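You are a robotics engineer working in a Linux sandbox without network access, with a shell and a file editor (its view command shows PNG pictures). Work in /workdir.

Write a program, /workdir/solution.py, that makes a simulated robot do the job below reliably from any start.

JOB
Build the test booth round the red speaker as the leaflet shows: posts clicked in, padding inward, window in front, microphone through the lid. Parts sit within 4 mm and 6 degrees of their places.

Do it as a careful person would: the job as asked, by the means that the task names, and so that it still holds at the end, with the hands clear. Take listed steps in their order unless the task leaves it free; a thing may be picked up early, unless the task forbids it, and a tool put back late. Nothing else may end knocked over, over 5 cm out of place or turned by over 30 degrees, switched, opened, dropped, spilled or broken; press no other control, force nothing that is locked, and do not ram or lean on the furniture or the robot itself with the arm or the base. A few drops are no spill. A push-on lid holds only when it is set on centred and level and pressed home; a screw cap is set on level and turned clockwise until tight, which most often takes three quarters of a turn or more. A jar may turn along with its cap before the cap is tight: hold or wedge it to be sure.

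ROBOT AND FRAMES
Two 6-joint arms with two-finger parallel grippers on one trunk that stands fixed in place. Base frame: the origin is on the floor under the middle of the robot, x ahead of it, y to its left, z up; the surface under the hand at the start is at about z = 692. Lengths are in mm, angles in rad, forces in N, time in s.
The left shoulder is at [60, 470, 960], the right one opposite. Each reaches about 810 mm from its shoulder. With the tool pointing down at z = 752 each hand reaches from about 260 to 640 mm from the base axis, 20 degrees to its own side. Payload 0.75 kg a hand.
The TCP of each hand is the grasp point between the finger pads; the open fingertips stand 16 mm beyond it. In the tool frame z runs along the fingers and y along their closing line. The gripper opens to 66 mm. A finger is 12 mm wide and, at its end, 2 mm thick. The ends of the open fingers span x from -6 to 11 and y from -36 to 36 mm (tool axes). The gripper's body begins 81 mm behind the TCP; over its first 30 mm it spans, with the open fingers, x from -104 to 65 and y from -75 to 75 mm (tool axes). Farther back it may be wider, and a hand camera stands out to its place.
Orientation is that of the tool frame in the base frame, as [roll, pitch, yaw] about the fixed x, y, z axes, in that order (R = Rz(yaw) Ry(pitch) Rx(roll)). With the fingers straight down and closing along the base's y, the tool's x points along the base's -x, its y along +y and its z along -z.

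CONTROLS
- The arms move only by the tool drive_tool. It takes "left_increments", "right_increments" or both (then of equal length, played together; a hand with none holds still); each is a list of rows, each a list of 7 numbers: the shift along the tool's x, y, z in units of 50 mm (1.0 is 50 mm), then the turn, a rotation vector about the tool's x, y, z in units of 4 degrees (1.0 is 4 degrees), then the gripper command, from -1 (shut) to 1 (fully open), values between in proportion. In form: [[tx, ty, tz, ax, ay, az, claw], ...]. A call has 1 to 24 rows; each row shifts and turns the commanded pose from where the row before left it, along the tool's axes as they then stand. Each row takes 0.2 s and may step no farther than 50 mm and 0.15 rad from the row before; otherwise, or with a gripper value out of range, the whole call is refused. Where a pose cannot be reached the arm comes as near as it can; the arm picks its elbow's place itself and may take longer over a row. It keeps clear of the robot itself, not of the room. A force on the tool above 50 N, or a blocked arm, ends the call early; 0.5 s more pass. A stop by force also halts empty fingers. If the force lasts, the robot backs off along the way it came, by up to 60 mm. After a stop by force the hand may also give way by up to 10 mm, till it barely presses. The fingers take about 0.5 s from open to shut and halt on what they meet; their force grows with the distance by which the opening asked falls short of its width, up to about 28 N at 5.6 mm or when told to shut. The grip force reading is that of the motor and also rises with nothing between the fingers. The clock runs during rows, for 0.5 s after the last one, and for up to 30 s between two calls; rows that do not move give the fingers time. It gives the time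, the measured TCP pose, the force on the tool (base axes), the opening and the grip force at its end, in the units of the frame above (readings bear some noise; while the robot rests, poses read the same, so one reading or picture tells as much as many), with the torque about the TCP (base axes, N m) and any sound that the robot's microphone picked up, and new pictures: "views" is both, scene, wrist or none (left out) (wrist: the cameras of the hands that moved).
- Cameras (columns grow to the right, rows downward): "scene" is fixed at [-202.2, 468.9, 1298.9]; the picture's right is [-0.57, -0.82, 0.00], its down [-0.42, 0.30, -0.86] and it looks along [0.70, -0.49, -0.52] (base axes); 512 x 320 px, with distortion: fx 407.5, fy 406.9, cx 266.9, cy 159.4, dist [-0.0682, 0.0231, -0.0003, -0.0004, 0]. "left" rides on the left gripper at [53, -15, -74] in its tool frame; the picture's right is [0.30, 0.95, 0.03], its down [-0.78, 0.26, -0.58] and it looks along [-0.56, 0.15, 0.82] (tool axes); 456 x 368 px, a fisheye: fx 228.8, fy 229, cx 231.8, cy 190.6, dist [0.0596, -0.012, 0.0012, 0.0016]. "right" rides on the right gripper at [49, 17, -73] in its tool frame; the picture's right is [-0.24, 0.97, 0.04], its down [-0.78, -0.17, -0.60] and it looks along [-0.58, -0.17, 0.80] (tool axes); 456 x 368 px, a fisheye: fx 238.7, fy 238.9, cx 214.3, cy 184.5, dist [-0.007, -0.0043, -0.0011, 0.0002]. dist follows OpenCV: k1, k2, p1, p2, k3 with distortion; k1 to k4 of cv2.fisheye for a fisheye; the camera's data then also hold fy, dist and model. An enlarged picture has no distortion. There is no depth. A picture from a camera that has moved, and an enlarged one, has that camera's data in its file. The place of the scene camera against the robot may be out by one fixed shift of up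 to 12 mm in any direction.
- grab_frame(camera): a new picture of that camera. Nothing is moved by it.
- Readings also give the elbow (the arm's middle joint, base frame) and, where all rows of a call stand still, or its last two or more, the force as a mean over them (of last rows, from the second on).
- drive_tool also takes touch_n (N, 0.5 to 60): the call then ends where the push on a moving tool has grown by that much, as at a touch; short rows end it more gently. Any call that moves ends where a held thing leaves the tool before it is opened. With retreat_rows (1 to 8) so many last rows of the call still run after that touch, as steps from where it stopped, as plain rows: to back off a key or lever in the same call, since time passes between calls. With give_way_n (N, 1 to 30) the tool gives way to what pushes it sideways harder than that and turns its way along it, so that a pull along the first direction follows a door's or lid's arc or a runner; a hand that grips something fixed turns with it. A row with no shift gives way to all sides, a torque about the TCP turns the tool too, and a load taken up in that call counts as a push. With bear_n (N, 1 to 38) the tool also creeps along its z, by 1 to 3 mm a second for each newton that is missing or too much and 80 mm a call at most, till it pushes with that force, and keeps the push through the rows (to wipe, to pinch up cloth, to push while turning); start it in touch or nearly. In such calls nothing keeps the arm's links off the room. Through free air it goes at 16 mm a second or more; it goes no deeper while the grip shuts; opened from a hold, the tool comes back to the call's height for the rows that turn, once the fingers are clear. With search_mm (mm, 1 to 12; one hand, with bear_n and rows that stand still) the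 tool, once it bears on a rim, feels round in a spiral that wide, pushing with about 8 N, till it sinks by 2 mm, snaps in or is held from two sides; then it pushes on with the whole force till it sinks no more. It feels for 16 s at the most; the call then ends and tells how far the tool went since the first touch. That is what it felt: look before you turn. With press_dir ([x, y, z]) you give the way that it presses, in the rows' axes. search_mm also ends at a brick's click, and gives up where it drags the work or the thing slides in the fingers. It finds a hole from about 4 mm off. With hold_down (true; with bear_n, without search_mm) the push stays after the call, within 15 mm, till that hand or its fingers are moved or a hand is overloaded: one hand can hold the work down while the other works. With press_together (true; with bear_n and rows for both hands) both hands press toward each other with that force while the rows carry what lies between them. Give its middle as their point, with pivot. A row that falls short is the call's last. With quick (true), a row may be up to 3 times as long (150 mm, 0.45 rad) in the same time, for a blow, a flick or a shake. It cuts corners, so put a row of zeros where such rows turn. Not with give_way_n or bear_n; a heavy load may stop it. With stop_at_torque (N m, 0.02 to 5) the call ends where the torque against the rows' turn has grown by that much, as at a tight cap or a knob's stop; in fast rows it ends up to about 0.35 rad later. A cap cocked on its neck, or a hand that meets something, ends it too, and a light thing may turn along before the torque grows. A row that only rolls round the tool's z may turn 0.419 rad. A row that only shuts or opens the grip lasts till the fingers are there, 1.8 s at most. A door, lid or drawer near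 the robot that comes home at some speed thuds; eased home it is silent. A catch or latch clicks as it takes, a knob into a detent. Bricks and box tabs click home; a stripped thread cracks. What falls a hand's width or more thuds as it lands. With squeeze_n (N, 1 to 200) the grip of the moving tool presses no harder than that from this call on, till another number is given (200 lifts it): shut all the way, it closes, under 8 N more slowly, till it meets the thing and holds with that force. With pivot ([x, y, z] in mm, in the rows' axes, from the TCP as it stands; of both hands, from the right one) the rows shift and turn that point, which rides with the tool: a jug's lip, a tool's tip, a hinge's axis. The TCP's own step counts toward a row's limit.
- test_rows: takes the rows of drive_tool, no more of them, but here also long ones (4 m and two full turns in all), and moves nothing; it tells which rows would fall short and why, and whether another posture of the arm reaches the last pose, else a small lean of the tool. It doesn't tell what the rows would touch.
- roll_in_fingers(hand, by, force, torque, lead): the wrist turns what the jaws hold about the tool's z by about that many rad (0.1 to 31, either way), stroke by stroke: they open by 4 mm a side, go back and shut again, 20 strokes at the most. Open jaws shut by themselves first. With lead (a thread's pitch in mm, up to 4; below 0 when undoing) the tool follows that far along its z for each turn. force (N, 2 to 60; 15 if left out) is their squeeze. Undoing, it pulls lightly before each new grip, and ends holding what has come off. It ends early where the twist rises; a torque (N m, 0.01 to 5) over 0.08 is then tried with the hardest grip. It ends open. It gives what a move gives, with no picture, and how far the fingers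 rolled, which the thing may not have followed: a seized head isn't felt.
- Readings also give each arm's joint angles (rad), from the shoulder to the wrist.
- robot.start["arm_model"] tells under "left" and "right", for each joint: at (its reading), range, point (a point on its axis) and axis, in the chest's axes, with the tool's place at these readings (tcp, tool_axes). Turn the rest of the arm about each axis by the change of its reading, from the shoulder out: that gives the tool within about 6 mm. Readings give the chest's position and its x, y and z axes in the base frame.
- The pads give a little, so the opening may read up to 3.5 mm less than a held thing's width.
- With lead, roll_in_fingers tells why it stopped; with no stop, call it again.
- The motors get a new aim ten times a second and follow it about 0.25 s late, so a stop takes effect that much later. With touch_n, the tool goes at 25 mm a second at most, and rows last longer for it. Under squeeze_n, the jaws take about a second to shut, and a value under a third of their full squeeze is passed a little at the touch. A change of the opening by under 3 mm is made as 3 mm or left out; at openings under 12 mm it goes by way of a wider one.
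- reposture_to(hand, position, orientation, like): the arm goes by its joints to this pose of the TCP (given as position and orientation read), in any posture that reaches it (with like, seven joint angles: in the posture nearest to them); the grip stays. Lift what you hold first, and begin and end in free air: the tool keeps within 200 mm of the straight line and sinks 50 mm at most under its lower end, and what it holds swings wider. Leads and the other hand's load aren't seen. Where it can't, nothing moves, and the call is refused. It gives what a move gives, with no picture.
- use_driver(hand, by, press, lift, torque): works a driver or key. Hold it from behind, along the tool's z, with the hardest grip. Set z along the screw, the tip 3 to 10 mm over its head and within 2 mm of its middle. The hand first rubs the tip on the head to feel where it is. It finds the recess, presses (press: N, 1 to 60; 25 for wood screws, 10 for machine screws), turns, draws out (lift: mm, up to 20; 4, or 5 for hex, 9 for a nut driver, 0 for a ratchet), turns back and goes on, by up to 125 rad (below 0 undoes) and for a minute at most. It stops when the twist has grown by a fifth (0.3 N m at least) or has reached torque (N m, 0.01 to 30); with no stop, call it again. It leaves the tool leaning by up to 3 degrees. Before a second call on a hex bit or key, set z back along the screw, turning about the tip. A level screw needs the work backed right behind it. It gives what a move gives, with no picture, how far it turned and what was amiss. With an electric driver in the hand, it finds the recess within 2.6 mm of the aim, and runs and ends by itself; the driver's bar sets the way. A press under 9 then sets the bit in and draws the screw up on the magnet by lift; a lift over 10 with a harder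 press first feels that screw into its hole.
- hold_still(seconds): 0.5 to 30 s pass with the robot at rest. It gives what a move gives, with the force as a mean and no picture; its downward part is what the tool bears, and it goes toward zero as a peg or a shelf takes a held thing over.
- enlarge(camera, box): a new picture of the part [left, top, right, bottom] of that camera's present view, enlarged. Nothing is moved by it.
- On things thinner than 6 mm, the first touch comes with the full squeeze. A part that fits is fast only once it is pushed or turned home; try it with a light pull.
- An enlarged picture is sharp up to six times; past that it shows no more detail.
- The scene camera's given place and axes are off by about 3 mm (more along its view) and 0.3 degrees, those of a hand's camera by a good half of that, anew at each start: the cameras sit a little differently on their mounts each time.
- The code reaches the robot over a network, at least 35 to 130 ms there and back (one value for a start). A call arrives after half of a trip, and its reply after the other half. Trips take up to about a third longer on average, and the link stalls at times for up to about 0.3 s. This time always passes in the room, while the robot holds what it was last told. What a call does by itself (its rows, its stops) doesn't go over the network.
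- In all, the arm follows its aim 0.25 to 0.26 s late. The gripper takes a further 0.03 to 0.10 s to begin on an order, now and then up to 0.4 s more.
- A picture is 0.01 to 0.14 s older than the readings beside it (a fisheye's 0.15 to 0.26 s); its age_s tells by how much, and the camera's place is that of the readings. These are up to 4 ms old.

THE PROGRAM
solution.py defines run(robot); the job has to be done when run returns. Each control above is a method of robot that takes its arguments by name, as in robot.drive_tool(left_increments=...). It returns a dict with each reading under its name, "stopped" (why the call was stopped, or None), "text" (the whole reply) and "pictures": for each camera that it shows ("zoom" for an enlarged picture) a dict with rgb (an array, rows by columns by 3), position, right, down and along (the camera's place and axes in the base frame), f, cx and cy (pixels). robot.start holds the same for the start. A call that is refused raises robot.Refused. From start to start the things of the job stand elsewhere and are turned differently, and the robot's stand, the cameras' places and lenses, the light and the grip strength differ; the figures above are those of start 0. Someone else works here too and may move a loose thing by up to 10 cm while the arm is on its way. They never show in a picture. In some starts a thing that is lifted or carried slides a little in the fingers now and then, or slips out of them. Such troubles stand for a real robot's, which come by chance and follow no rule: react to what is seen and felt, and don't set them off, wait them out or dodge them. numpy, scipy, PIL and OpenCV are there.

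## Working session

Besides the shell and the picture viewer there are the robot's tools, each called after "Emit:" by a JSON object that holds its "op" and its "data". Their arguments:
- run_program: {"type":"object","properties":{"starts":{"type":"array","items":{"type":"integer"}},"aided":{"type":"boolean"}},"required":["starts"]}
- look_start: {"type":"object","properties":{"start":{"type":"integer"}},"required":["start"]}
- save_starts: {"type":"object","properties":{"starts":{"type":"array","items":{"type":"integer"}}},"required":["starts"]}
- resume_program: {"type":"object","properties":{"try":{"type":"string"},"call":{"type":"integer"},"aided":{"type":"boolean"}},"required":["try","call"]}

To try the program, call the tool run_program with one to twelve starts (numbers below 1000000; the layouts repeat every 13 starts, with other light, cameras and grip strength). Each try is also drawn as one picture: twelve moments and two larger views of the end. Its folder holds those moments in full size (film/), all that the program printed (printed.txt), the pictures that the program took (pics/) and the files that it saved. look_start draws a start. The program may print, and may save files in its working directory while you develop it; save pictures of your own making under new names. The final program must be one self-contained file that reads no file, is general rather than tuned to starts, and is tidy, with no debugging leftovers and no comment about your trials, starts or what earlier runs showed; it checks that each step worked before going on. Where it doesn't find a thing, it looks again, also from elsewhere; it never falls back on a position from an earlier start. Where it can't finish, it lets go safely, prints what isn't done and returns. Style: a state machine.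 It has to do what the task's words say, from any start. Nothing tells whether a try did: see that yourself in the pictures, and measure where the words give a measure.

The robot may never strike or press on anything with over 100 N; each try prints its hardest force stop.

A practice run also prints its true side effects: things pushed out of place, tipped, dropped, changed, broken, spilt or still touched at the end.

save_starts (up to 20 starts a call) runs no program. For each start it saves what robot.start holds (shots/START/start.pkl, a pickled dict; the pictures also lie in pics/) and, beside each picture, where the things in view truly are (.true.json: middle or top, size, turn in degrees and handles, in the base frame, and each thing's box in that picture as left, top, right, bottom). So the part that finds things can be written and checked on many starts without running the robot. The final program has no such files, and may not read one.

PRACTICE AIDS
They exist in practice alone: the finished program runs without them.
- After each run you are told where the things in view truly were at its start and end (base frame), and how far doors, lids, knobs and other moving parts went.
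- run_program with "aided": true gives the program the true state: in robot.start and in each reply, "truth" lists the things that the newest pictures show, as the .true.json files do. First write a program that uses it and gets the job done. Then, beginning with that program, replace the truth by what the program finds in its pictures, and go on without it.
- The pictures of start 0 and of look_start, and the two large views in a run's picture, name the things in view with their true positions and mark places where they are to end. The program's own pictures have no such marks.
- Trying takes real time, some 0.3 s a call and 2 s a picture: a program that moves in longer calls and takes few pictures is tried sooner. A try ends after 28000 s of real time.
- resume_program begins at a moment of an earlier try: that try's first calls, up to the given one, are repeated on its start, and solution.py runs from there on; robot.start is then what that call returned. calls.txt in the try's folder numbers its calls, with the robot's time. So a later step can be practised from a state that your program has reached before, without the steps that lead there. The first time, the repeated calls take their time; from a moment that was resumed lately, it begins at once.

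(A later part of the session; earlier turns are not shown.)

Emit:
{"op": "run_program", "data": {"starts": [58,67,68,69,72,73,75,77,78,83]}}

```text
start 58: the program ran to its end; ended at 1152 s after 809 calls; force stops 0; side effects: none; picture: runs/023_start58/film.png
truly, at the start (base frame, mm): booth base middle [467.0, -157.0, 820.0], turned 18.0 degrees; sample block middle [431.0, -391.0, 823.0], turned 100.0 degrees; red speaker middle [437.0, -310.0, 841.0], turned -27.0 degrees; clear window middle [365.0, 113.0, 865.0], turned 110.0 degrees; padded wall middle [414.0, 131.0, 864.0], turned -70.0 degrees; padded wall middle [470.0, 151.0, 864.0], turned -70.0 degrees; padded wall middle [526.0, 171.0, 864.0], turned -70.0 degrees; booth lid middle [565.0, -381.0, 834.0], turned -173.0 degrees; measuring microphone middle [430.0, -458.0, 867.0], turned -68.0 degrees; corner post middle [403.0, 8.0, 882.0], turned 20.0 degrees; corner post middle [458.0, 28.0, 882.0], turned 110.0 degrees; corner post middle [514.0, 48.0, 882.0], turned 110.0 degrees; corner post middle [570.0, 68.0, 882.0], turned 110.0 degrees; wall rack middle [464.0, 101.0, 821.0], turned -70.0 degrees; lid board middle [515.0, -380.0, 826.0], turned -80.0 degrees
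truly, at the end (base frame, mm): booth base middle [467.0, -157.0, 820.0], turned 18.0 degrees; sample block middle [468.0, -156.0, 836.0], turned -162.0 degrees; red speaker middle [468.0, -156.0, 870.0], turned -115.0 degrees; clear window middle [487.0, -213.0, 886.0], turned 18.0 degrees; padded wall middle [416.0, -173.0, 886.0], turned 108.0 degrees; padded wall middle [518.0, -139.0, 886.0], turned -72.0 degrees; padded wall middle [450.0, -106.0, 886.0], turned 18.0 degrees; booth lid middle [467.0, -157.0, 954.0], turned 18.0 degrees; measuring microphone middle [468.0, -156.0, 975.0], turned -114.0 degrees; corner post middle [505.0, -82.0, 881.0], turned 18.0 degrees; corner post middle [542.0, -195.0, 881.0], turned 108.0 degrees; corner post middle [393.0, -119.0, 881.0], turned 18.0 degrees; corner post middle [429.0, -232.0, 881.0], turned -162.0 degrees; lid board middle [515.0, -380.0, 826.0], turned -80.0 degrees
survey 115 cpu 16 19 [4. 0.] [-0.16  0.4 ] []
Setback: the base is not where it was
Setback: the left arm finds no viewpoint
The booth is built.
cpu 119

start 67: the program ran to its end; ended at 1075 s after 731 calls; force stops 0; side effects: none; picture: runs/023_start67/film.png
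truly, at the start (base frame, mm): booth base middle [494.0, -63.0, 717.0], turned 12.0 degrees; sample block middle [438.0, -337.0, 719.0], turned -71.0 degrees; red speaker middle [428.0, -237.0, 735.0], turned 76.0 degrees; clear window middle [376.0, 260.0, 756.0], turned 97.0 degrees; padded wall middle [429.0, 267.0, 756.0], turned -83.0 degrees; padded wall middle [490.0, 274.0, 756.0], turned -83.0 degrees; padded wall middle [550.0, 282.0, 756.0], turned -83.0 degrees; booth lid middle [585.0, -298.0, 729.0], turned 104.0 degrees; measuring microphone middle [442.0, -414.0, 758.0], turned 76.0 degrees; corner post middle [390.0, 146.0, 772.0], turned 97.0 degrees; corner post middle [451.0, 153.0, 772.0], turned -179.0 degrees; corner post middle [511.0, 161.0, 772.0], turned 98.0 degrees; corner post middle [572.0, 168.0, 772.0], turned 97.0 degrees; wall rack middle [473.0, 226.0, 717.0], turned -83.0 degrees; lid board middle [530.0, -302.0, 722.0], turned -78.0 degrees
truly, at the end (base frame, mm): booth base middle [472.0, -75.0, 717.0], turned 1.0 degrees; sample block middle [473.0, -74.0, 731.0], turned 1.0 degrees; red speaker middle [471.0, -74.0, 760.0], turned 147.0 degrees; clear window middle [473.0, -135.0, 775.0], turned 1.0 degrees; padded wall middle [417.0, -77.0, 775.0], turned 91.0 degrees; padded wall middle [471.0, -20.0, 775.0], turned 1.0 degrees; padded wall middle [528.0, -73.0, 775.0], turned -89.0 degrees; booth lid middle [473.0, -75.0, 835.0], turned 91.0 degrees; measuring microphone middle [472.0, -74.0, 853.0], turned 14.0 degrees; corner post middle [535.0, -134.0, 770.0], turned 91.0 degrees; corner post middle [410.0, -15.0, 770.0], turned -179.0 degrees; corner post middle [413.0, -137.0, 770.0], turned 91.0 degrees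; corner post middle [532.0, -12.0, 770.0], turned 91.0 degrees
survey 106 cpu 13 19 [3. 1.] [-0.13 -0.1 ] []
The booth is built.
cpu 123

start 68: the program ran to its end; ended at 1088 s after 786 calls; force stops 0; side effects: none; picture: runs/023_start68/film.png
truly, at the start (base frame, mm): booth base middle [515.0, 8.0, 706.0], turned 81.0 degrees; sample block middle [380.0, -240.0, 709.0], turned 95.0 degrees; red speaker middle [389.0, -154.0, 724.0], turned 27.0 degrees; clear window middle [363.0, 267.0, 744.0], turned 106.0 degrees; padded wall middle [413.0, 282.0, 744.0], turned -74.0 degrees; padded wall middle [469.0, 298.0, 744.0], turned -74.0 degrees; padded wall middle [526.0, 315.0, 744.0], turned -74.0 degrees; booth lid middle [500.0, -266.0, 718.0], turned 78.0 degrees; measuring microphone middle [350.0, -341.0, 746.0], turned 133.0 degrees; corner post middle [394.0, 160.0, 759.0], turned 106.0 degrees; corner post middle [451.0, 177.0, 759.0], turned -80.0 degrees; corner post middle [507.0, 193.0, 759.0], turned -79.0 degrees; corner post middle [563.0, 210.0, 759.0], turned -167.0 degrees; wall rack middle [461.0, 249.0, 707.0], turned -74.0 degrees; lid board middle [456.0, -252.0, 711.0], turned -96.0 degrees
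truly, at the end (base frame, mm): booth base middle [481.0, -4.0, 706.0], turned 72.0 degrees; sample block middle [482.0, -4.0, 720.0], turned -108.0 degrees; red speaker middle [481.0, -4.0, 748.0], turned -50.0 degrees; clear window middle [537.0, -21.0, 762.0], turned 72.0 degrees; padded wall middle [430.0, 13.0, 762.0], turned 72.0 degrees; padded wall middle [465.0, -55.0, 762.0], turned 162.0 degrees; padded wall middle [498.0, 46.0, 762.0], turned -18.0 degrees; booth lid middle [481.0, -4.0, 819.0], turned 162.0 degrees; measuring microphone middle [482.0, -4.0, 837.0], turned 100.0 degrees; corner post middle [407.0, -42.0, 758.0], turned 72.0 degrees; corner post middle [443.0, 70.0, 758.0], turned 72.0 degrees; corner post middle [555.0, 34.0, 758.0], turned -17.0 degrees; corner post middle [519.0, -78.0, 758.0], turned 163.0 degrees
survey 107 cpu 13 19 [ 3. -0.] [0.08 0.33] []
The booth is built.
cpu 124

start 69: the program ran to its end; ended at 989 s after 711 calls; force stops 0; side effects: none; picture: runs/023_start69/film.png
truly, at the start (base frame, mm): booth base middle [421.0, -214.0, 755.0], turned -7.0 degrees; sample block middle [393.0, -476.0, 758.0], turned -115.0 degrees; red speaker middle [405.0, -379.0, 775.0], turned 132.0 degrees; clear window middle [339.0, 114.0, 797.0], turned 97.0 degrees; padded wall middle [398.0, 122.0, 797.0], turned -83.0 degrees; padded wall middle [465.0, 130.0, 797.0], turned -83.0 degrees; padded wall middle [532.0, 139.0, 797.0], turned -83.0 degrees; booth lid middle [561.0, -496.0, 768.0], turned 141.0 degrees; measuring microphone middle [409.0, -559.0, 799.0], turned 33.0 degrees; corner post middle [355.0, -12.0, 814.0], turned 104.0 degrees; corner post middle [422.0, -4.0, 814.0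], turned 97.0 degrees; corner post middle [489.0, 5.0, 814.0], turned 97.0 degrees; corner post middle [556.0, 13.0, 814.0], turned -85.0 degrees; wall rack middle [447.0, 77.0, 756.0], turned -83.0 degrees
truly, at the end (base frame, mm): booth base middle [421.0, -214.0, 755.0], turned -7.0 degrees; sample block middle [420.0, -215.0, 770.0], turned 173.0 degrees; red speaker middle [419.0, -215.0, 802.0], turned 6.0 degrees; clear window middle [413.0, -281.0, 818.0], turned -7.0 degrees; padded wall middle [481.0, -221.0, 818.0], turned -97.0 degrees; padded wall middle [360.0, -208.0, 818.0], turned 83.0 degrees; padded wall middle [429.0, -154.0, 818.0], turned -7.0 degrees; booth lid middle [421.0, -215.0, 882.0], turned -97.0 degrees; measuring microphone middle [420.0, -214.0, 901.0], turned 175.0 degrees; corner post middle [345.0, -273.0, 812.0], turned 83.0 degrees; corner post middle [479.0, -290.0, 812.0], turned 83.0 degrees; corner post middle [496.0, -156.0, 812.0], turned 83.0 degrees; corner post middle [362.0, -139.0, 812.0], turned -97.0 degrees; lid board middle [492.0, -481.0, 760.0], turned -99.0 degrees
survey 96 cpu 12 19 [ 4. -1.] [-0.25  0.65] []
The booth is built.
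cpu 101

start 72: the program ran to its end; ended at 1154 s after 850 calls; force stops 0; side effects: none; picture: runs/023_start72/film.png
truly, at the start (base frame, mm): booth base middle [561.0, -121.0, 801.0], turned -162.0 degrees; sample block middle [448.0, -472.0, 804.0], turned -114.0 degrees; red speaker middle [473.0, -394.0, 821.0], turned -87.0 degrees; clear window middle [373.0, 150.0, 844.0], turned 104.0 degrees; padded wall middle [430.0, 164.0, 844.0], turned -76.0 degrees; padded wall middle [494.0, 180.0, 844.0], turned -76.0 degrees; padded wall middle [559.0, 196.0, 844.0], turned -76.0 degrees; booth lid middle [597.0, -509.0, 814.0], turned -102.0 degrees; measuring microphone middle [441.0, -544.0, 846.0], turned -54.0 degrees; corner post middle [403.0, 28.0, 862.0], turned -75.0 degrees; corner post middle [468.0, 44.0, 862.0], turned -170.0 degrees; corner post middle [532.0, 60.0, 862.0], turned -169.0 degrees; corner post middle [596.0, 76.0, 862.0], turned 104.0 degrees; wall rack middle [483.0, 125.0, 802.0], turned -76.0 degrees
truly, at the end (base frame, mm): booth base middle [526.0, -139.0, 801.0], turned -179.0 degrees; sample block middle [526.0, -140.0, 816.0], turned 1.0 degrees; red speaker middle [527.0, -140.0, 849.0], turned -146.0 degrees; clear window middle [527.0, -72.0, 866.0], turned 1.0 degrees; padded wall middle [586.0, -137.0, 866.0], turned -89.0 degrees; padded wall middle [466.0, -141.0, 866.0], turned 91.0 degrees; padded wall middle [527.0, -199.0, 866.0], turned -179.0 degrees; booth lid middle [526.0, -139.0, 932.0], turned -89.0 degrees; measuring microphone middle [526.0, -140.0, 952.0], turned -81.0 degrees; corner post middle [593.0, -205.0, 860.0], turned -90.0 degrees; corner post middle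 [592.0, -72.0, 860.0], turned -179.0 degrees; corner post middle [460.0, -206.0, 860.0], turned -179.0 degrees; corner post middle [459.0, -74.0, 860.0], turned 0.0 degrees; lid board middle [541.0, -494.0, 807.0], turned -100.0 degrees
survey 101 cpu 13 19 [-2.  1.] [-0.14  0.14] []
The booth is built.
cpu 139

start 73: the program ran to its end; ended at 941 s after 702 calls; force stops 0; side effects: none; picture: runs/023_start73/film.png
truly, at the start (base frame, mm): booth base middle [323.0, 27.0, 701.0], turned 106.0 degrees; sample block middle [297.0, -234.0, 704.0], turned 98.0 degrees; red speaker middle [287.0, -159.0, 719.0], turned -108.0 degrees; clear window middle [254.0, 291.0, 740.0], turned 99.0 degrees; padded wall middle [305.0, 299.0, 740.0], turned -81.0 degrees; padded wall middle [363.0, 308.0, 740.0], turned -81.0 degrees; padded wall middle [421.0, 317.0, 740.0], turned -81.0 degrees; booth lid middle [426.0, -200.0, 713.0], turned 7.0 degrees; measuring microphone middle [330.0, -313.0, 742.0], turned 7.0 degrees; corner post middle [271.0, 181.0, 756.0], turned -169.0 degrees; corner post middle [329.0, 190.0, 756.0], turned 98.0 degrees; corner post middle [387.0, 199.0, 756.0], turned 99.0 degrees; corner post middle [445.0, 208.0, 756.0], turned -177.0 degrees; wall rack middle [348.0, 261.0, 702.0], turned -81.0 degrees; lid board middle [381.0, -227.0, 706.0], turned -82.0 degrees; test booth leaflet middle [611.0, 66.0, 810.0], turned -82.0 degrees
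truly, at the end (base frame, mm): booth base middle [323.0, 27.0, 701.0], turned 106.0 degrees; sample block middle [323.0, 28.0, 715.0], turned -74.0 degrees; red speaker middle [324.0, 29.0, 745.0], turned 43.0 degrees; clear window middle [380.0, 43.0, 760.0], turned -74.0 degrees; padded wall middle [309.0, 79.0, 760.0], turned 16.0 degrees; padded wall middle [338.0, -23.0, 760.0], turned -164.0 degrees; padded wall middle [272.0, 14.0, 760.0], turned 106.0 degrees; booth lid middle [323.0, 28.0, 819.0], turned -164.0 degrees; measuring microphone middle [324.0, 29.0, 838.0], turned -9.0 degrees; corner post middle [250.0, 68.0, 755.0], turned -163.0 degrees; corner post middle [363.0, 100.0, 755.0], turned -74.0 degrees; corner post middle [283.0, -45.0, 755.0], turned -74.0 degrees; corner post middle [396.0, -13.0, 755.0], turned -74.0 degrees
survey 114 cpu 15 19 [ 4. -3.] [-0.22 -0.75] []
The booth is built.
cpu 109

start 75: the program ran to its end; ended at 1060 s after 803 calls; force stops 0; side effects: none; picture: runs/023_start75/film.png
truly, at the start (base frame, mm): booth base middle [473.0, -73.0, 797.0], turned 162.0 degrees; sample block middle [332.0, -332.0, 800.0], turned 108.0 degrees; red speaker middle [384.0, -230.0, 818.0], turned -66.0 degrees; clear window middle [426.0, 252.0, 843.0], turned 95.0 degrees; padded wall middle [486.0, 257.0, 843.0], turned -85.0 degrees; padded wall middle [553.0, 263.0, 843.0], turned -85.0 degrees; padded wall middle [620.0, 269.0, 843.0], turned -85.0 degrees; booth lid middle [501.0, -351.0, 811.0], turned 174.0 degrees; measuring microphone middle [337.0, -414.0, 845.0], turned -97.0 degrees; corner post middle [438.0, 124.0, 862.0], turned 95.0 degrees; corner post middle [505.0, 131.0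, 862.0], turned 95.0 degrees; corner post middle [572.0, 137.0, 862.0], turned 99.0 degrees; corner post middle [639.0, 143.0, 862.0], turned -84.0 degrees; wall rack middle [533.0, 210.0, 798.0], turned -85.0 degrees; lid board middle [469.0, -360.0, 803.0], turned -102.0 degrees
truly, at the end (base frame, mm): booth base middle [459.0, -54.0, 797.0], turned 166.0 degrees; sample block middle [460.0, -54.0, 813.0], turned 166.0 degrees; red speaker middle [460.0, -54.0, 848.0], turned -121.0 degrees; clear window middle [477.0, 12.0, 866.0], turned 166.0 degrees; padded wall middle [400.0, -39.0, 866.0], turned 76.0 degrees; padded wall middle [444.0, -113.0, 866.0], turned 166.0 degrees; padded wall middle [518.0, -69.0, 866.0], turned -104.0 degrees; booth lid middle [460.0, -54.0, 936.0], turned 75.0 degrees; measuring microphone middle [460.0, -54.0, 958.0], turned -140.0 degrees; corner post middle [508.0, -136.0, 860.0], turned 77.0 degrees; corner post middle [541.0, -5.0, 860.0], turned 76.0 degrees; corner post middle [411.0, 28.0, 860.0], turned 76.0 degrees; corner post middle [377.0, -103.0, 860.0], turned -105.0 degrees; lid board middle [469.0, -360.0, 803.0], turned -102.0 degrees
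survey 135 cpu 15 18 [ 5. -0.] [ 0.04 -0.03] []
Setback: the right arm was stopped: stopped (right hand): the held thing left the tool; the commanded pose is now the measured one
The booth is built.
cpu 115

start 77: the program ran to its end; ended at 1104 s after 803 calls; force stops 0; side effects: none; picture: runs/023_start77/film.png
truly, at the start (base frame, mm): booth base middle [523.0, -202.0, 785.0], turned 88.0 degrees; sample block middle [373.0, -534.0, 788.0], turned -83.0 degrees; red speaker middle [348.0, -442.0, 804.0], turned 166.0 degrees; clear window middle [399.0, 140.0, 826.0], turned 88.0 degrees; padded wall middle [457.0, 138.0, 826.0], turned -92.0 degrees; padded wall middle [523.0, 137.0, 826.0], turned -92.0 degrees; padded wall middle [589.0, 135.0, 826.0], turned -92.0 degrees; booth lid middle [516.0, -529.0, 798.0], turned 177.0 degrees; measuring microphone middle [358.0, -624.0, 828.0], turned 103.0 degrees; corner post middle [395.0, 15.0, 843.0], turned 88.0 degrees; corner post middle [461.0, 13.0, 843.0], turned 88.0 degrees; corner post middle [527.0, 11.0, 843.0], turned -177.0 degrees; corner post middle [593.0, 9.0, 843.0], turned 84.0 degrees; wall rack middle [497.0, 87.0, 786.0], turned -92.0 degrees
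truly, at the end (base frame, mm): booth base middle [523.0, -202.0, 785.0], turned 88.0 degrees; clear window middle [589.0, -204.0, 846.0], turned 88.0 degrees; padded wall middle [522.0, -262.0, 846.0], turned 178.0 degrees; padded wall middle [525.0, -142.0, 846.0], turned -2.0 degrees; padded wall middle [464.0, -200.0, 846.0], turned 88.0 degrees; booth lid middle [523.0, -203.0, 909.0], turned 88.0 degrees; measuring microphone middle [523.0, -202.0, 928.0], turned 94.0 degrees; corner post middle [455.0, -266.0, 841.0], turned -2.0 degrees; corner post middle [587.0, -270.0, 841.0], turned -2.0 degrees; corner post middle [592.0, -138.0, 841.0], turned 88.0 degrees; corner post middle [460.0, -134.0, 841.0], turned -2.0 degrees; lid board middle [455.0, -536.0, 790.0], turned -92.0 degrees
survey 121 cpu 14 18 [1. 3.] [-0.03  0.2 ] []
The booth is built.
cpu 135

start 78: the program ran to its end; ended at 1087 s after 758 calls; force stops 0; side effects: none; picture: runs/023_start78/film.png
truly, at the start (base frame, mm): booth base middle [424.0, -31.0, 704.0], turned -170.0 degrees; sample block middle [378.0, -322.0, 706.0], turned 102.0 degrees; red speaker middle [362.0, -248.0, 722.0], turned 171.0 degrees; clear window middle [304.0, 230.0, 743.0], turned 102.0 degrees; padded wall middle [355.0, 241.0, 743.0], turned -78.0 degrees; padded wall middle [412.0, 253.0, 743.0], turned -78.0 degrees; padded wall middle [470.0, 266.0, 743.0], turned -78.0 degrees; booth lid middle [495.0, -302.0, 716.0], turned -159.0 degrees; measuring microphone middle [383.0, -389.0, 745.0], turned 94.0 degrees; corner post middle [327.0, 121.0, 759.0], turned 109.0 degrees; corner post middle [385.0, 133.0, 759.0], turned 102.0 degrees; corner post middle [443.0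, 146.0, 759.0], turned -169.0 degrees; corner post middle [500.0, 158.0, 759.0], turned 102.0 degrees; wall rack middle [400.0, 205.0, 705.0], turned -78.0 degrees; test booth leaflet middle [691.0, -40.0, 813.0], turned -79.0 degrees; lid board middle [462.0, -308.0, 709.0], turned -78.0 degrees
truly, at the end (base frame, mm): booth base middle [424.0, -31.0, 704.0], turned -170.0 degrees; sample block middle [424.0, -31.0, 718.0], turned -170.0 degrees; red speaker middle [425.0, -31.0, 747.0], turned -109.0 degrees; clear window middle [413.0, 27.0, 762.0], turned 10.0 degrees; padded wall middle [371.0, -41.0, 762.0], turned 101.0 degrees; padded wall middle [476.0, -23.0, 762.0], turned -80.0 degrees; padded wall middle [434.0, -83.0, 762.0], turned -170.0 degrees; booth lid middle [424.0, -31.0, 821.0], turned -170.0 degrees; measuring microphone middle [424.0, -31.0, 840.0], turned 175.0 degrees; corner post middle [492.0, -78.0, 757.0], turned -170.0 degrees; corner post middle [376.0, -99.0, 757.0], turned -170.0 degrees; corner post middle [471.0, 37.0, 757.0], turned 100.0 degrees; corner post middle [355.0, 16.0, 757.0], turned -170.0 degrees
truly, parts that move: light switch turns from -8 (shut) to 8 (open) degrees: 8 at the start, 8 to 8 on the way, 8 at the end
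survey 106 cpu 12 19 [-1.  3.] [-0.03  0.16] []
Setback: the speaker does not show in the hand
The booth is built.
cpu 112

start 83: the program ran to its end; ended at 1312 s after 994 calls; force stops 0; side effects: none; picture: runs/023_start83/film.png
truly, at the start (base frame, mm): booth base middle [523.0, -84.0, 789.0], turned -177.0 degrees; sample block middle [393.0, -340.0, 792.0], turned -100.0 degrees; red speaker middle [404.0, -264.0, 809.0], turned -39.0 degrees; clear window middle [457.0, 235.0, 832.0], turned 81.0 degrees; padded wall middle [510.0, 226.0, 831.0], turned -99.0 degrees; padded wall middle [570.0, 216.0, 831.0], turned -99.0 degrees; padded wall middle [630.0, 206.0, 831.0], turned -99.0 degrees; booth lid middle [509.0, -366.0, 802.0], turned 88.0 degrees; measuring microphone middle [346.0, -428.0, 833.0], turned -127.0 degrees; corner post middle [438.0, 121.0, 849.0], turned 81.0 degrees; corner post middle [498.0, 111.0, 849.0], turned 81.0 degrees; corner post middle [558.0, 101.0, 849.0], turned 81.0 degrees; corner post middle [618.0, 91.0, 849.0], turned 173.0 degrees; lid board middle [464.0, -353.0, 795.0], turned -98.0 degrees; wall rack middle [540.0, 174.0, 790.0], turned -99.0 degrees; test booth leaflet middle [765.0, -105.0, 910.0], turned -96.0 degrees
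truly, at the end (base frame, mm): booth base middle [493.0, -105.0, 789.0], turned 178.0 degrees; clear window middle [495.0, -44.0, 852.0], turned -2.0 degrees; padded wall middle [438.0, -104.0, 852.0], turned 88.0 degrees; padded wall middle [548.0, -107.0, 852.0], turned -93.0 degrees; padded wall middle [490.0, -160.0, 852.0], turned 178.0 degrees; booth lid middle [492.0, -105.0, 918.0], turned -2.0 degrees; measuring microphone middle [492.0, -105.0, 937.0], turned -23.0 degrees; corner post middle [551.0, -169.0, 847.0], turned 88.0 degrees; corner post middle [556.0, -47.0, 848.0], turned -2.0 degrees; corner post middle [434.0, -42.0, 847.0], turned -2.0 degrees; corner post middle [429.0, -164.0, 847.0], turned -3.0 degrees; lid board middle [464.0, -353.0, 795.0], turned -98.0 degrees
survey 95 cpu 12 19 [ 1. -2.] [0.11 0.76] []
Setback: the speaker slipped
Setback: the left arm was stopped: stopped in row 1 (right hand): the held thing left the tool; the commanded pose is now the measured one
Setback: the base is not where it was
The booth is built.
cpu 172
```

```bash
cd /workdir && cp -r src old/src_023; python3 sm.py 23 | sed -E 's/ [LR]-?[0-9]+@[0-9]+//g; s/#[0-9]+//g' | cut -c1-620
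```

```text
58 L6: blo e0.9/1 | spe e1.2/0 | pos e1.1/1 | pos e0.4/0 | pos e0.1/0 | pos e0.1/0 | pos e0.1/0 | wal slid-4.8 slid3.1 e3.1/1 | wal slid-4.9 slid3.3 e0.5/1 | wal e0.7/1 | win slid-3.1 e1.5/2 | lid | !!the base is not where it was 701  | !!the left arm finds no viewpoint 712  e1.0/0 | mic e0.8/0
67 L2: blo e1.2/0 | spe slid-8.3 e1.6/0 | pos e0.1/0 | pos e0.4/0 | pos e0.1/0 | pos e0.2/0 | shift base post right [-25. -7.] -8 now [-22. -12.] -10 | wal e0.5/0 | wal e0.5/0 | wal e1.6/1 | win | REF e0.9/1 | lid e0.8/0 | mic e0.8/0
68 L3: blo e0.5/0 | spe e0.4/0 | pos e1.3/1 | pos e0.4/0 | pos e0.1/0 | pos e0.3/0 | pos e0.4/0 | shift base post right [-35. -8.] -7 now [-35. -13.] -9 | wal slid-3.2 e1.4/1 | wal e1.5/1 | wal e0.6/0 | win e0.6/0 | lid e0.5/0 | mic e1.2/0
69 L4: blo slid-3.2 e0.6/1 | spe e1.9/0 | pos e0.9/0 | pos e0.2/0 | pos e0.7/0 | pos e0.6/0 | wal e0.8/1 | wal slid-6.7 e1.0/0 | wal e1.1/0 | win e1.1/1 | lid e1.4/0 | mic e1.0/0
72 L7: blo e1.0/0 | spe e0.6/0 | pos e0.4/0 | pos e0.6/0 | pos e0.3/0 | pos e0.2/0 | pos e0.1/0 | shift base post right [-34. -20.] -17 now [-34. -19.] -17 | wal e1.6/0 | wal e0.6/0 | wal e2.1/1 | win e1.0/1 | lid e0.6/1 | mic e1.1/0
73 L8: blo e0.6/0 | spe e1.8/1 | pos e0.1/0 | pos e0.1/0 | pos e0.3/0 | pos e0.1/0 | wal e1.0/0 | wal e2.1/1 | wal e0.5/0 | win e1.4/1 | lid e0.7/0 | mic e1.4/0
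75 L10: blo e0.2/0 | spe e0.6/0 | pos e0.5/0 | pos e0.2/0 | pos e0.2/0 | pos e0.3/0 | shift base post left [-16. 18.] 2 now [-14. 19.] 3 | wal e0.2/0 | wal e1.2/1 | wal e0.2/0 | win e3.0/1 | lid | ?call 690 heard None stopped stopped (right hand): the held thing left  | !!the right arm was stopped: stopped (right hand): the 690 | lid e0.8/0 | mic e0.9/0
77 L12: blo e0.8/1 | spe e0.6/0 | pos e0.3/0 | shift rack post left [-22. -5.] -3 now [-20. -5.] -3 | pos e0.2/0 | pos e0.2/0 | pos e0.4/0 | wal e0.2/0 | wal e0.4/1 | wal e10.3/1 e3.1/1 | win e1.2/0 | wal e3.9/1 e2.9/1 | lid e1.6/0 | mic e0.9/1
78 L0: blo e0.8/0 | spe slid-7.5 | !!the speaker does not show in the hand 184  slid7.4 slid-6.8 e1.7/0 | pos slid-12.6 e0.3/0 | pos slid-3.9 slid3.9 e0.5/0 | pos e0.1/0 | pos e0.4/0 | wal e2.2/1 | wal e0.8/0 | wal e2.1/0 | win e0.5/1 | lid e0.5/0 | mic e0.7/0
83 L5: blo e0.9/1 | spe | !!the speaker slipped 153  | ?call 154 heard None stopped stopped in row 1 (right hand): the held th | !!the left arm was stopped: stopped in row 1 (right ha 154 | spe e0.6/0 | pos | REF e0.3/1 | pos e0.1/0 | pos e0.3/1 | pos e0.6/0 | shift base post right [-32. -19.] -5 now [-30. -21.] -5 | shift rack padded wall left [-26. 2.] 4 now [-26. 3.] 4 | wal e1.0/1 | wal e1.5/1 | wal e3.3/2 | win slid-11.6 slid-11.7 slid-4.9 e0.4/1 | lid e0.8/0 | mic | !!the base is not where it was 934  e1.1/0
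```

View /workdir/runs/023_start83/film.png

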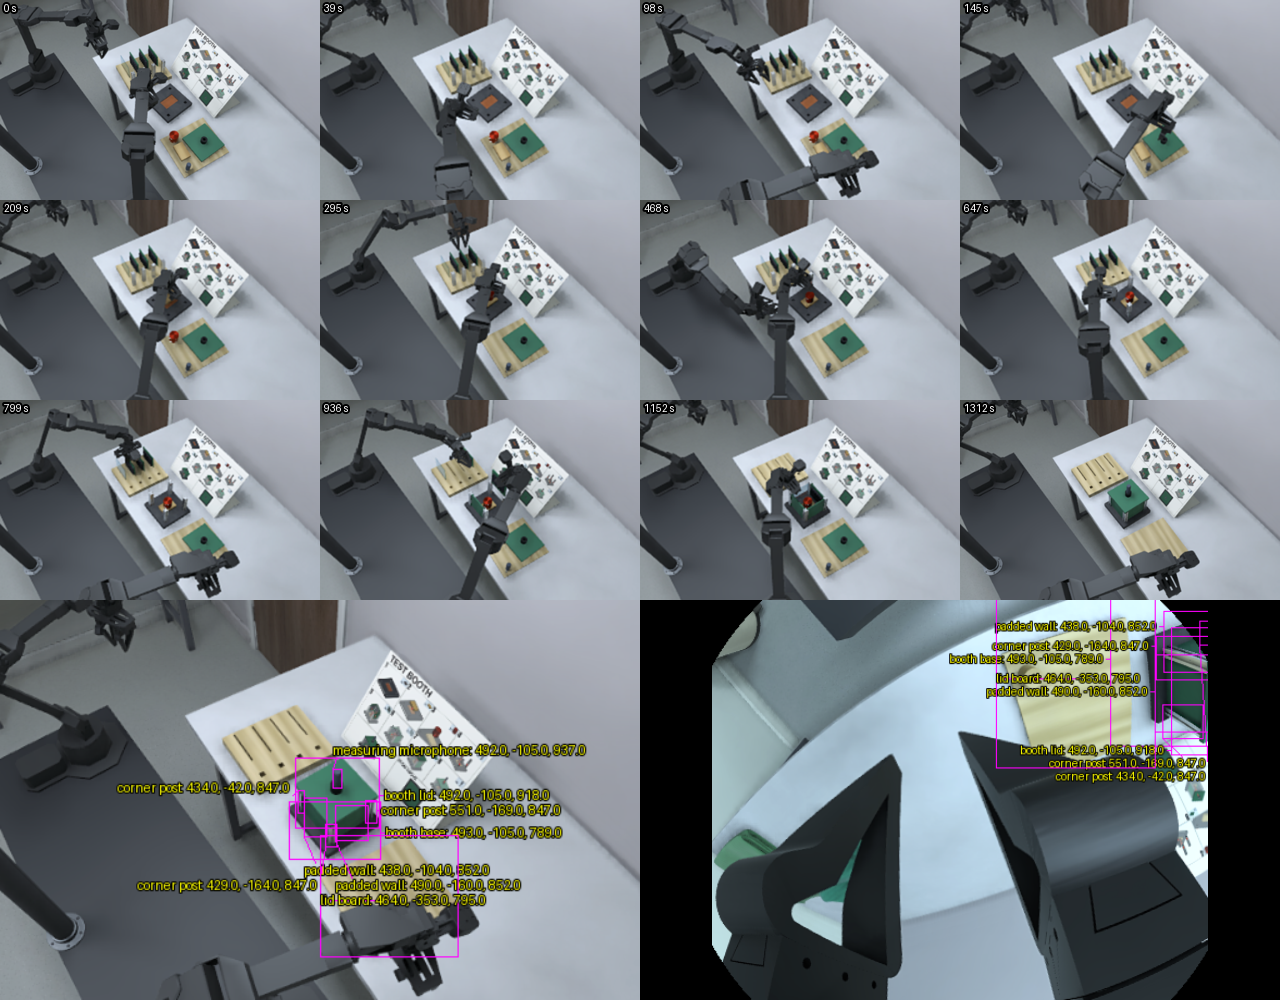

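```bash
cd /workdir && wc -l src/*.py && cat mk.sh build.py && cat src/n_job.py
```

```text
    89 src/a_geom.py
    48 src/b_picture.py
   231 src/c_shapes.py
   112 src/d_belief.py
   245 src/e_fit.py
    74 src/f_chain.py
   262 src/g_arm.py
   135 src/h_parts.py
   123 src/i_space.py
   233 src/j_plan.py
   183 src/k_sight.py
   319 src/l_seek.py
   168 src/m_hands.py
   216 src/n_job.py
  2438 total
cd /workdir && python3 build.py exp/lib1.py exp/lib2.py exp/lib3.py exp/laydata.py exp/${1:-e11}.py
import sys,glob
src=''.join(open(f).read().rstrip('\n')+'\n' for f in sorted(glob.glob('/workdir/src/[a-z]_*.py')))
for f in sys.argv[1:]: src+='\n\n'+open(f).read()
open('/workdir/solution.py','w').write(src); compile(src,'s','exec'); print(len(src.splitlines()),'lines')


# ---------------------------------------------------------------- the job

class Job:
    """The state machine: each state is a method that does one step, checks it and gives the next state."""

    PATIENCE = 7     # setbacks in a row before the job is given up

    def __init__(self, robot):
        self.bench = Bench(robot)
        self.arms, self.scout, self.fingers = self.bench.arms, Scout(self.bench), Fingers(self.bench)
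        self.refused = robot.Refused
        self.base = self.plan = self.shifting = None
        self.parts, self.places, self.lost = [], [], []
        self.setbacks = self.most_placed = 0

    def run(self):
        state = self.survey
        while state is not None:
            try:
                state = state()
            except (Setback, self.refused) as setback:
                print(f"Setback: {setback}")
                P('SETBACK', setback, self.arms[0].robot.n)
                self.setbacks += 1
                if getattr(setback, "lost", None) not in self.lost + [None]:
                    self.lost.append(setback.lost)
                state = self.recover if self.setbacks < self.PATIENCE + 3 else self.finish

    def survey(self):
        for arm in self.arms:
            arm.relax()
        self.bench.park(*self.arms)
        self.base = self.scout.survey()
        compare(self.bench)
        found = [thing for thing in self.bench.things if isinstance(thing, Part)]
        for part in found:
            part.origin = Place(part.kind, part.parent, part.seat, part.local)
        self.parts = [part for part in found if part.kind.grasps]
        self.places = booth_places(self.base)
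        return self.choose

    def _open_places(self):
        return [place for place in self.places if not any(place.holds(part) for part in self.parts)]

    def _loose(self, kind):
        return [part for part in self.parts if part.kind is kind and not any(place.holds(part) for place in self.places)]

    def _planner(self, part, place=None):
        return Planner(self.arms, self.bench.things, part, place)

    def _plans(self, places):
        """Plans that share the loose parts of one kind out over these places."""
        parts = self._loose(places[0].kind)
        plans = [[self._planner(part, place).plan() for place in places] for part in parts]
        pairs = linear_sum_assignment([[min(plan.cost, 30) for plan in row] for row in plans])
        plans = [plans[i][j] for i, j in zip(*pairs)]
        empty = [place for place in places if place.kind is POST and not any(place.is_under(part) for part in parts)]
        return [plan.or_by_way_of(empty) for plan in plans
                if not any(plan.place.is_under(part) for part in parts if part is not plan.part)]

    def _needed_shift(self, places):
        """A pull on the rack or the base, if a part or a place of the coming step is hard to reach without it."""
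        kinds = (WALL, WINDOW) if places[0].kind is WALL else (places[0].kind,)
        rack = next(stand for stand in self.bench.stands() if stand.kind is RACK)
        takings = [self._planner(part) for kind in kinds for part in self._loose(kind) if part.parent is rack]
        placings = [self._planner(self._loose(place.kind)[0], place) for place in places if place.kind in kinds]
        for arguments in ((self.base, placings, Planner.easiest_placing), (rack, takings, Planner.easiest_taking)):
            shift = Shift(*arguments)
            if shift.hold is not None:
                return shift
        return None

    def choose(self):
        """Picks the next part in the leaflet's order."""
        places = self._open_places()
        if len(self.places) - len(places) > self.most_placed:
            self.setbacks, self.most_placed = 0, len(self.places) - len(places)
        if not places:
            return self.inspect
        if self.setbacks >= self.PATIENCE:
            return self.finish
        self.shifting = self._needed_shift(places) if self.setbacks < self.PATIENCE - 2 else None
        if self.shifting:
            return self.shift
        kind = places[0].kind
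        plans = finite(self._plans([place for place in places if place.kind is kind]))
        if not plans:
            raise Setback(f"there is no way to bring the {kind.name} to its place", self._loose(kind)[0])
        self.plan = max(plans, key=lambda plan: plan.cost - plan.holds[-1].cost - plan.holds[0].cost)
        P('==', self.plan.kind.name, self.plan.place.seat, 'call', self.arms[0].robot.n, describe(self.plan), self.bench.belief.size.local[:2])
        return self.take

    def shift(self):
        """Draws the rack or the base a little nearer."""
        shift = self.shifting
        P('== shift', shift.stand.kind.name, shift.handle.kind.name, shift.hold.arm.side, (shift.motions[-1] @ shift.stand.world() - shift.stand.origin.world())[:2, 3].round(), round(yaw_of(shift.motions[-1] @ shift.stand.world() @ inv(shift.stand.origin.world())) / DEG))
        self.setbacks += 1
        self.bench.park(shift.hold.arm.other)
        self.fingers.drag(shift.handle, shift.hold, shift.motions)
        self.scout.find_again(shift.stand)
        P(' now', (shift.stand.world() - shift.stand.origin.world())[:2, 3].round(), round(yaw_of(shift.stand.world() @ inv(shift.stand.origin.world())) / DEG))
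        return self.choose

    def take(self):
        self.bench.park(self.plan.holds[0].arm.other)
        self.fingers.take(self.plan.part, self.plan.holds[0])
        return self.carry

    def carry(self):
        """Decides how the part goes on from the hold it is in; once the job is given up, it goes back."""
        part = self.plan.part
        for place in [self.plan.place] * (self.setbacks < self.PATIENCE) + [part.origin]:
            plan = self.plan.anew(place).plan()
            P(' then', describe(plan))
            if plan.holds:
                plan.stopover, self.plan = self.plan.stopover, plan
                return self.insert if len(plan.holds) == 1 else self.hand_over
        raise Setback(f"there is no way on with the {part.kind.name} as it is held")

    def hand_over(self):
        part, hold = self.plan.part, self.plan.holds[1]
        self.bench.park(hold.arm)
        self.bench.reach(hold.arm.other, hold.meeting @ inv(part.local))
        self.fingers.take(part, hold)
        return self.carry

    def insert(self):
        part, place, hold = self.plan.part, self.plan.place, self.plan.holds[0]
        turn = self.plan.placing(hold.arm, hold.grasp, hold.tool)[1]
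        force = 0 if self.plan.stopover or place is part.origin else part.kind.press
        self.bench.park(hold.arm.other)
        Insertion(self.bench, hold.arm, place, turn, force).run()
        self.fingers.let_go(hold.arm)
        return self.check

    def check(self):
        """Sees whether the part sits in its place now that the fingers are off it; in doubt, also from elsewhere."""
        part, place = self.plan.part, self.plan.place
        expected, sits = part.local, place.is_under if self.plan.stopover else place.holds
        if place not in self.places:
            raise Setback(f"the {part.kind.name} was put back")
        for attempt in range(3):
            arms = [self.scout.look(outline(part, place.stand), (240, 340), unit(Z - X)).arm] if attempt else self.arms
            shows = self.bench.review(part, place.stand, arms)
            P(' final', np.array(place.error(part)), (inv(place.world()) @ part.world())[:3, 3], shows)
            if shows and sits(part):
                return self.choose
            part.put(place.stand, expected, SEAT_PLAY, place.seat)
        raise Setback(f"the {part.kind.name} is not in its place", part)

    def inspect(self):
        """A last look at the whole booth, with the hands clear of it."""
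        self.bench.park(*self.arms)
        self.scout.find_again(self.base)
        return self.choose if self._open_places() else self.finish

    def recover(self):
        """Frees the hands, finds out what they hold and looks for what has gone astray."""
        bench = self.bench
        for arm in self.arms:
            arm.grip(arm.opening)
            if arm.load is not None and arm.clicked and self.plan.place.is_under(arm.load):
                arm.load.fast = arm.load.kind is POST
                self.plan.place.receive(arm.load)
            if arm.load is not None and not arm.holds():
                if arm.load.parent is arm.hand:
                    self._note_dropped(arm.load)
                arm.load = None
            if arm.load is None or arm.load.parent is not arm.hand:
                arm.load = None
                arm.relax()
                arm.grip(max(arm.opening, arm.width + 12))
                bench.back_off(arm, -arm.hand.world()[:3, 2], BACK)
        holder = next((arm for arm in self.arms if arm.load is not None), None)
        for arm in self.arms:
            bench.back_off(arm, Z, 130)
        if not self.places:
            return self.survey
        while self.lost:
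            if not isinstance(self.lost[-1].parent, Hand):
                self.scout.find_again(self.lost[-1])
            self.lost.pop()
        if holder is None:
            return self.choose
        self.scout.find_in_hand(holder)
        return self.carry

    def _note_dropped(self, part):
        """Expects a part that has left the fingers to be straight below, in a place if there is one."""
        spot = part.at()
        place = min(part.origin, self.plan.place, key=lambda place: norm((place.world()[:3, 3] - spot)[:2]))
        if norm((place.world()[:3, 3] - spot)[:2]) < 25:
            part.put(place.stand, place.local, (2, 2, 2, 1.5, 1.5, 3), place.seat)
        else:
            self.bench.stand_at(part, spot * (1, 1, 0), about_z(yaw_of(part.world())))
            part.doubt((4, 4, 1, 1, 1, 5), afresh=True)
        self.lost.append(part)

    def finish(self):
        """Lets go, takes the hands clear and tells what is not done."""
        for arm in self.arms:
            try:
                if arm.load is not None:
                    self.bench.lower(arm)
                    self.fingers.let_go(arm, 20)
                self.bench.park(arm)
            except (Setback, self.refused) as setback:
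                print(f"The {arm.side} hand may not be clear: {setback}")
        missing = [place.kind.name for place in self._open_places()] if self.places else ["the whole booth"]
        print("Not done: " + ", ".join(missing) + "." if missing else "The booth is built.")


def run(robot):
    Job(robot).run()
```

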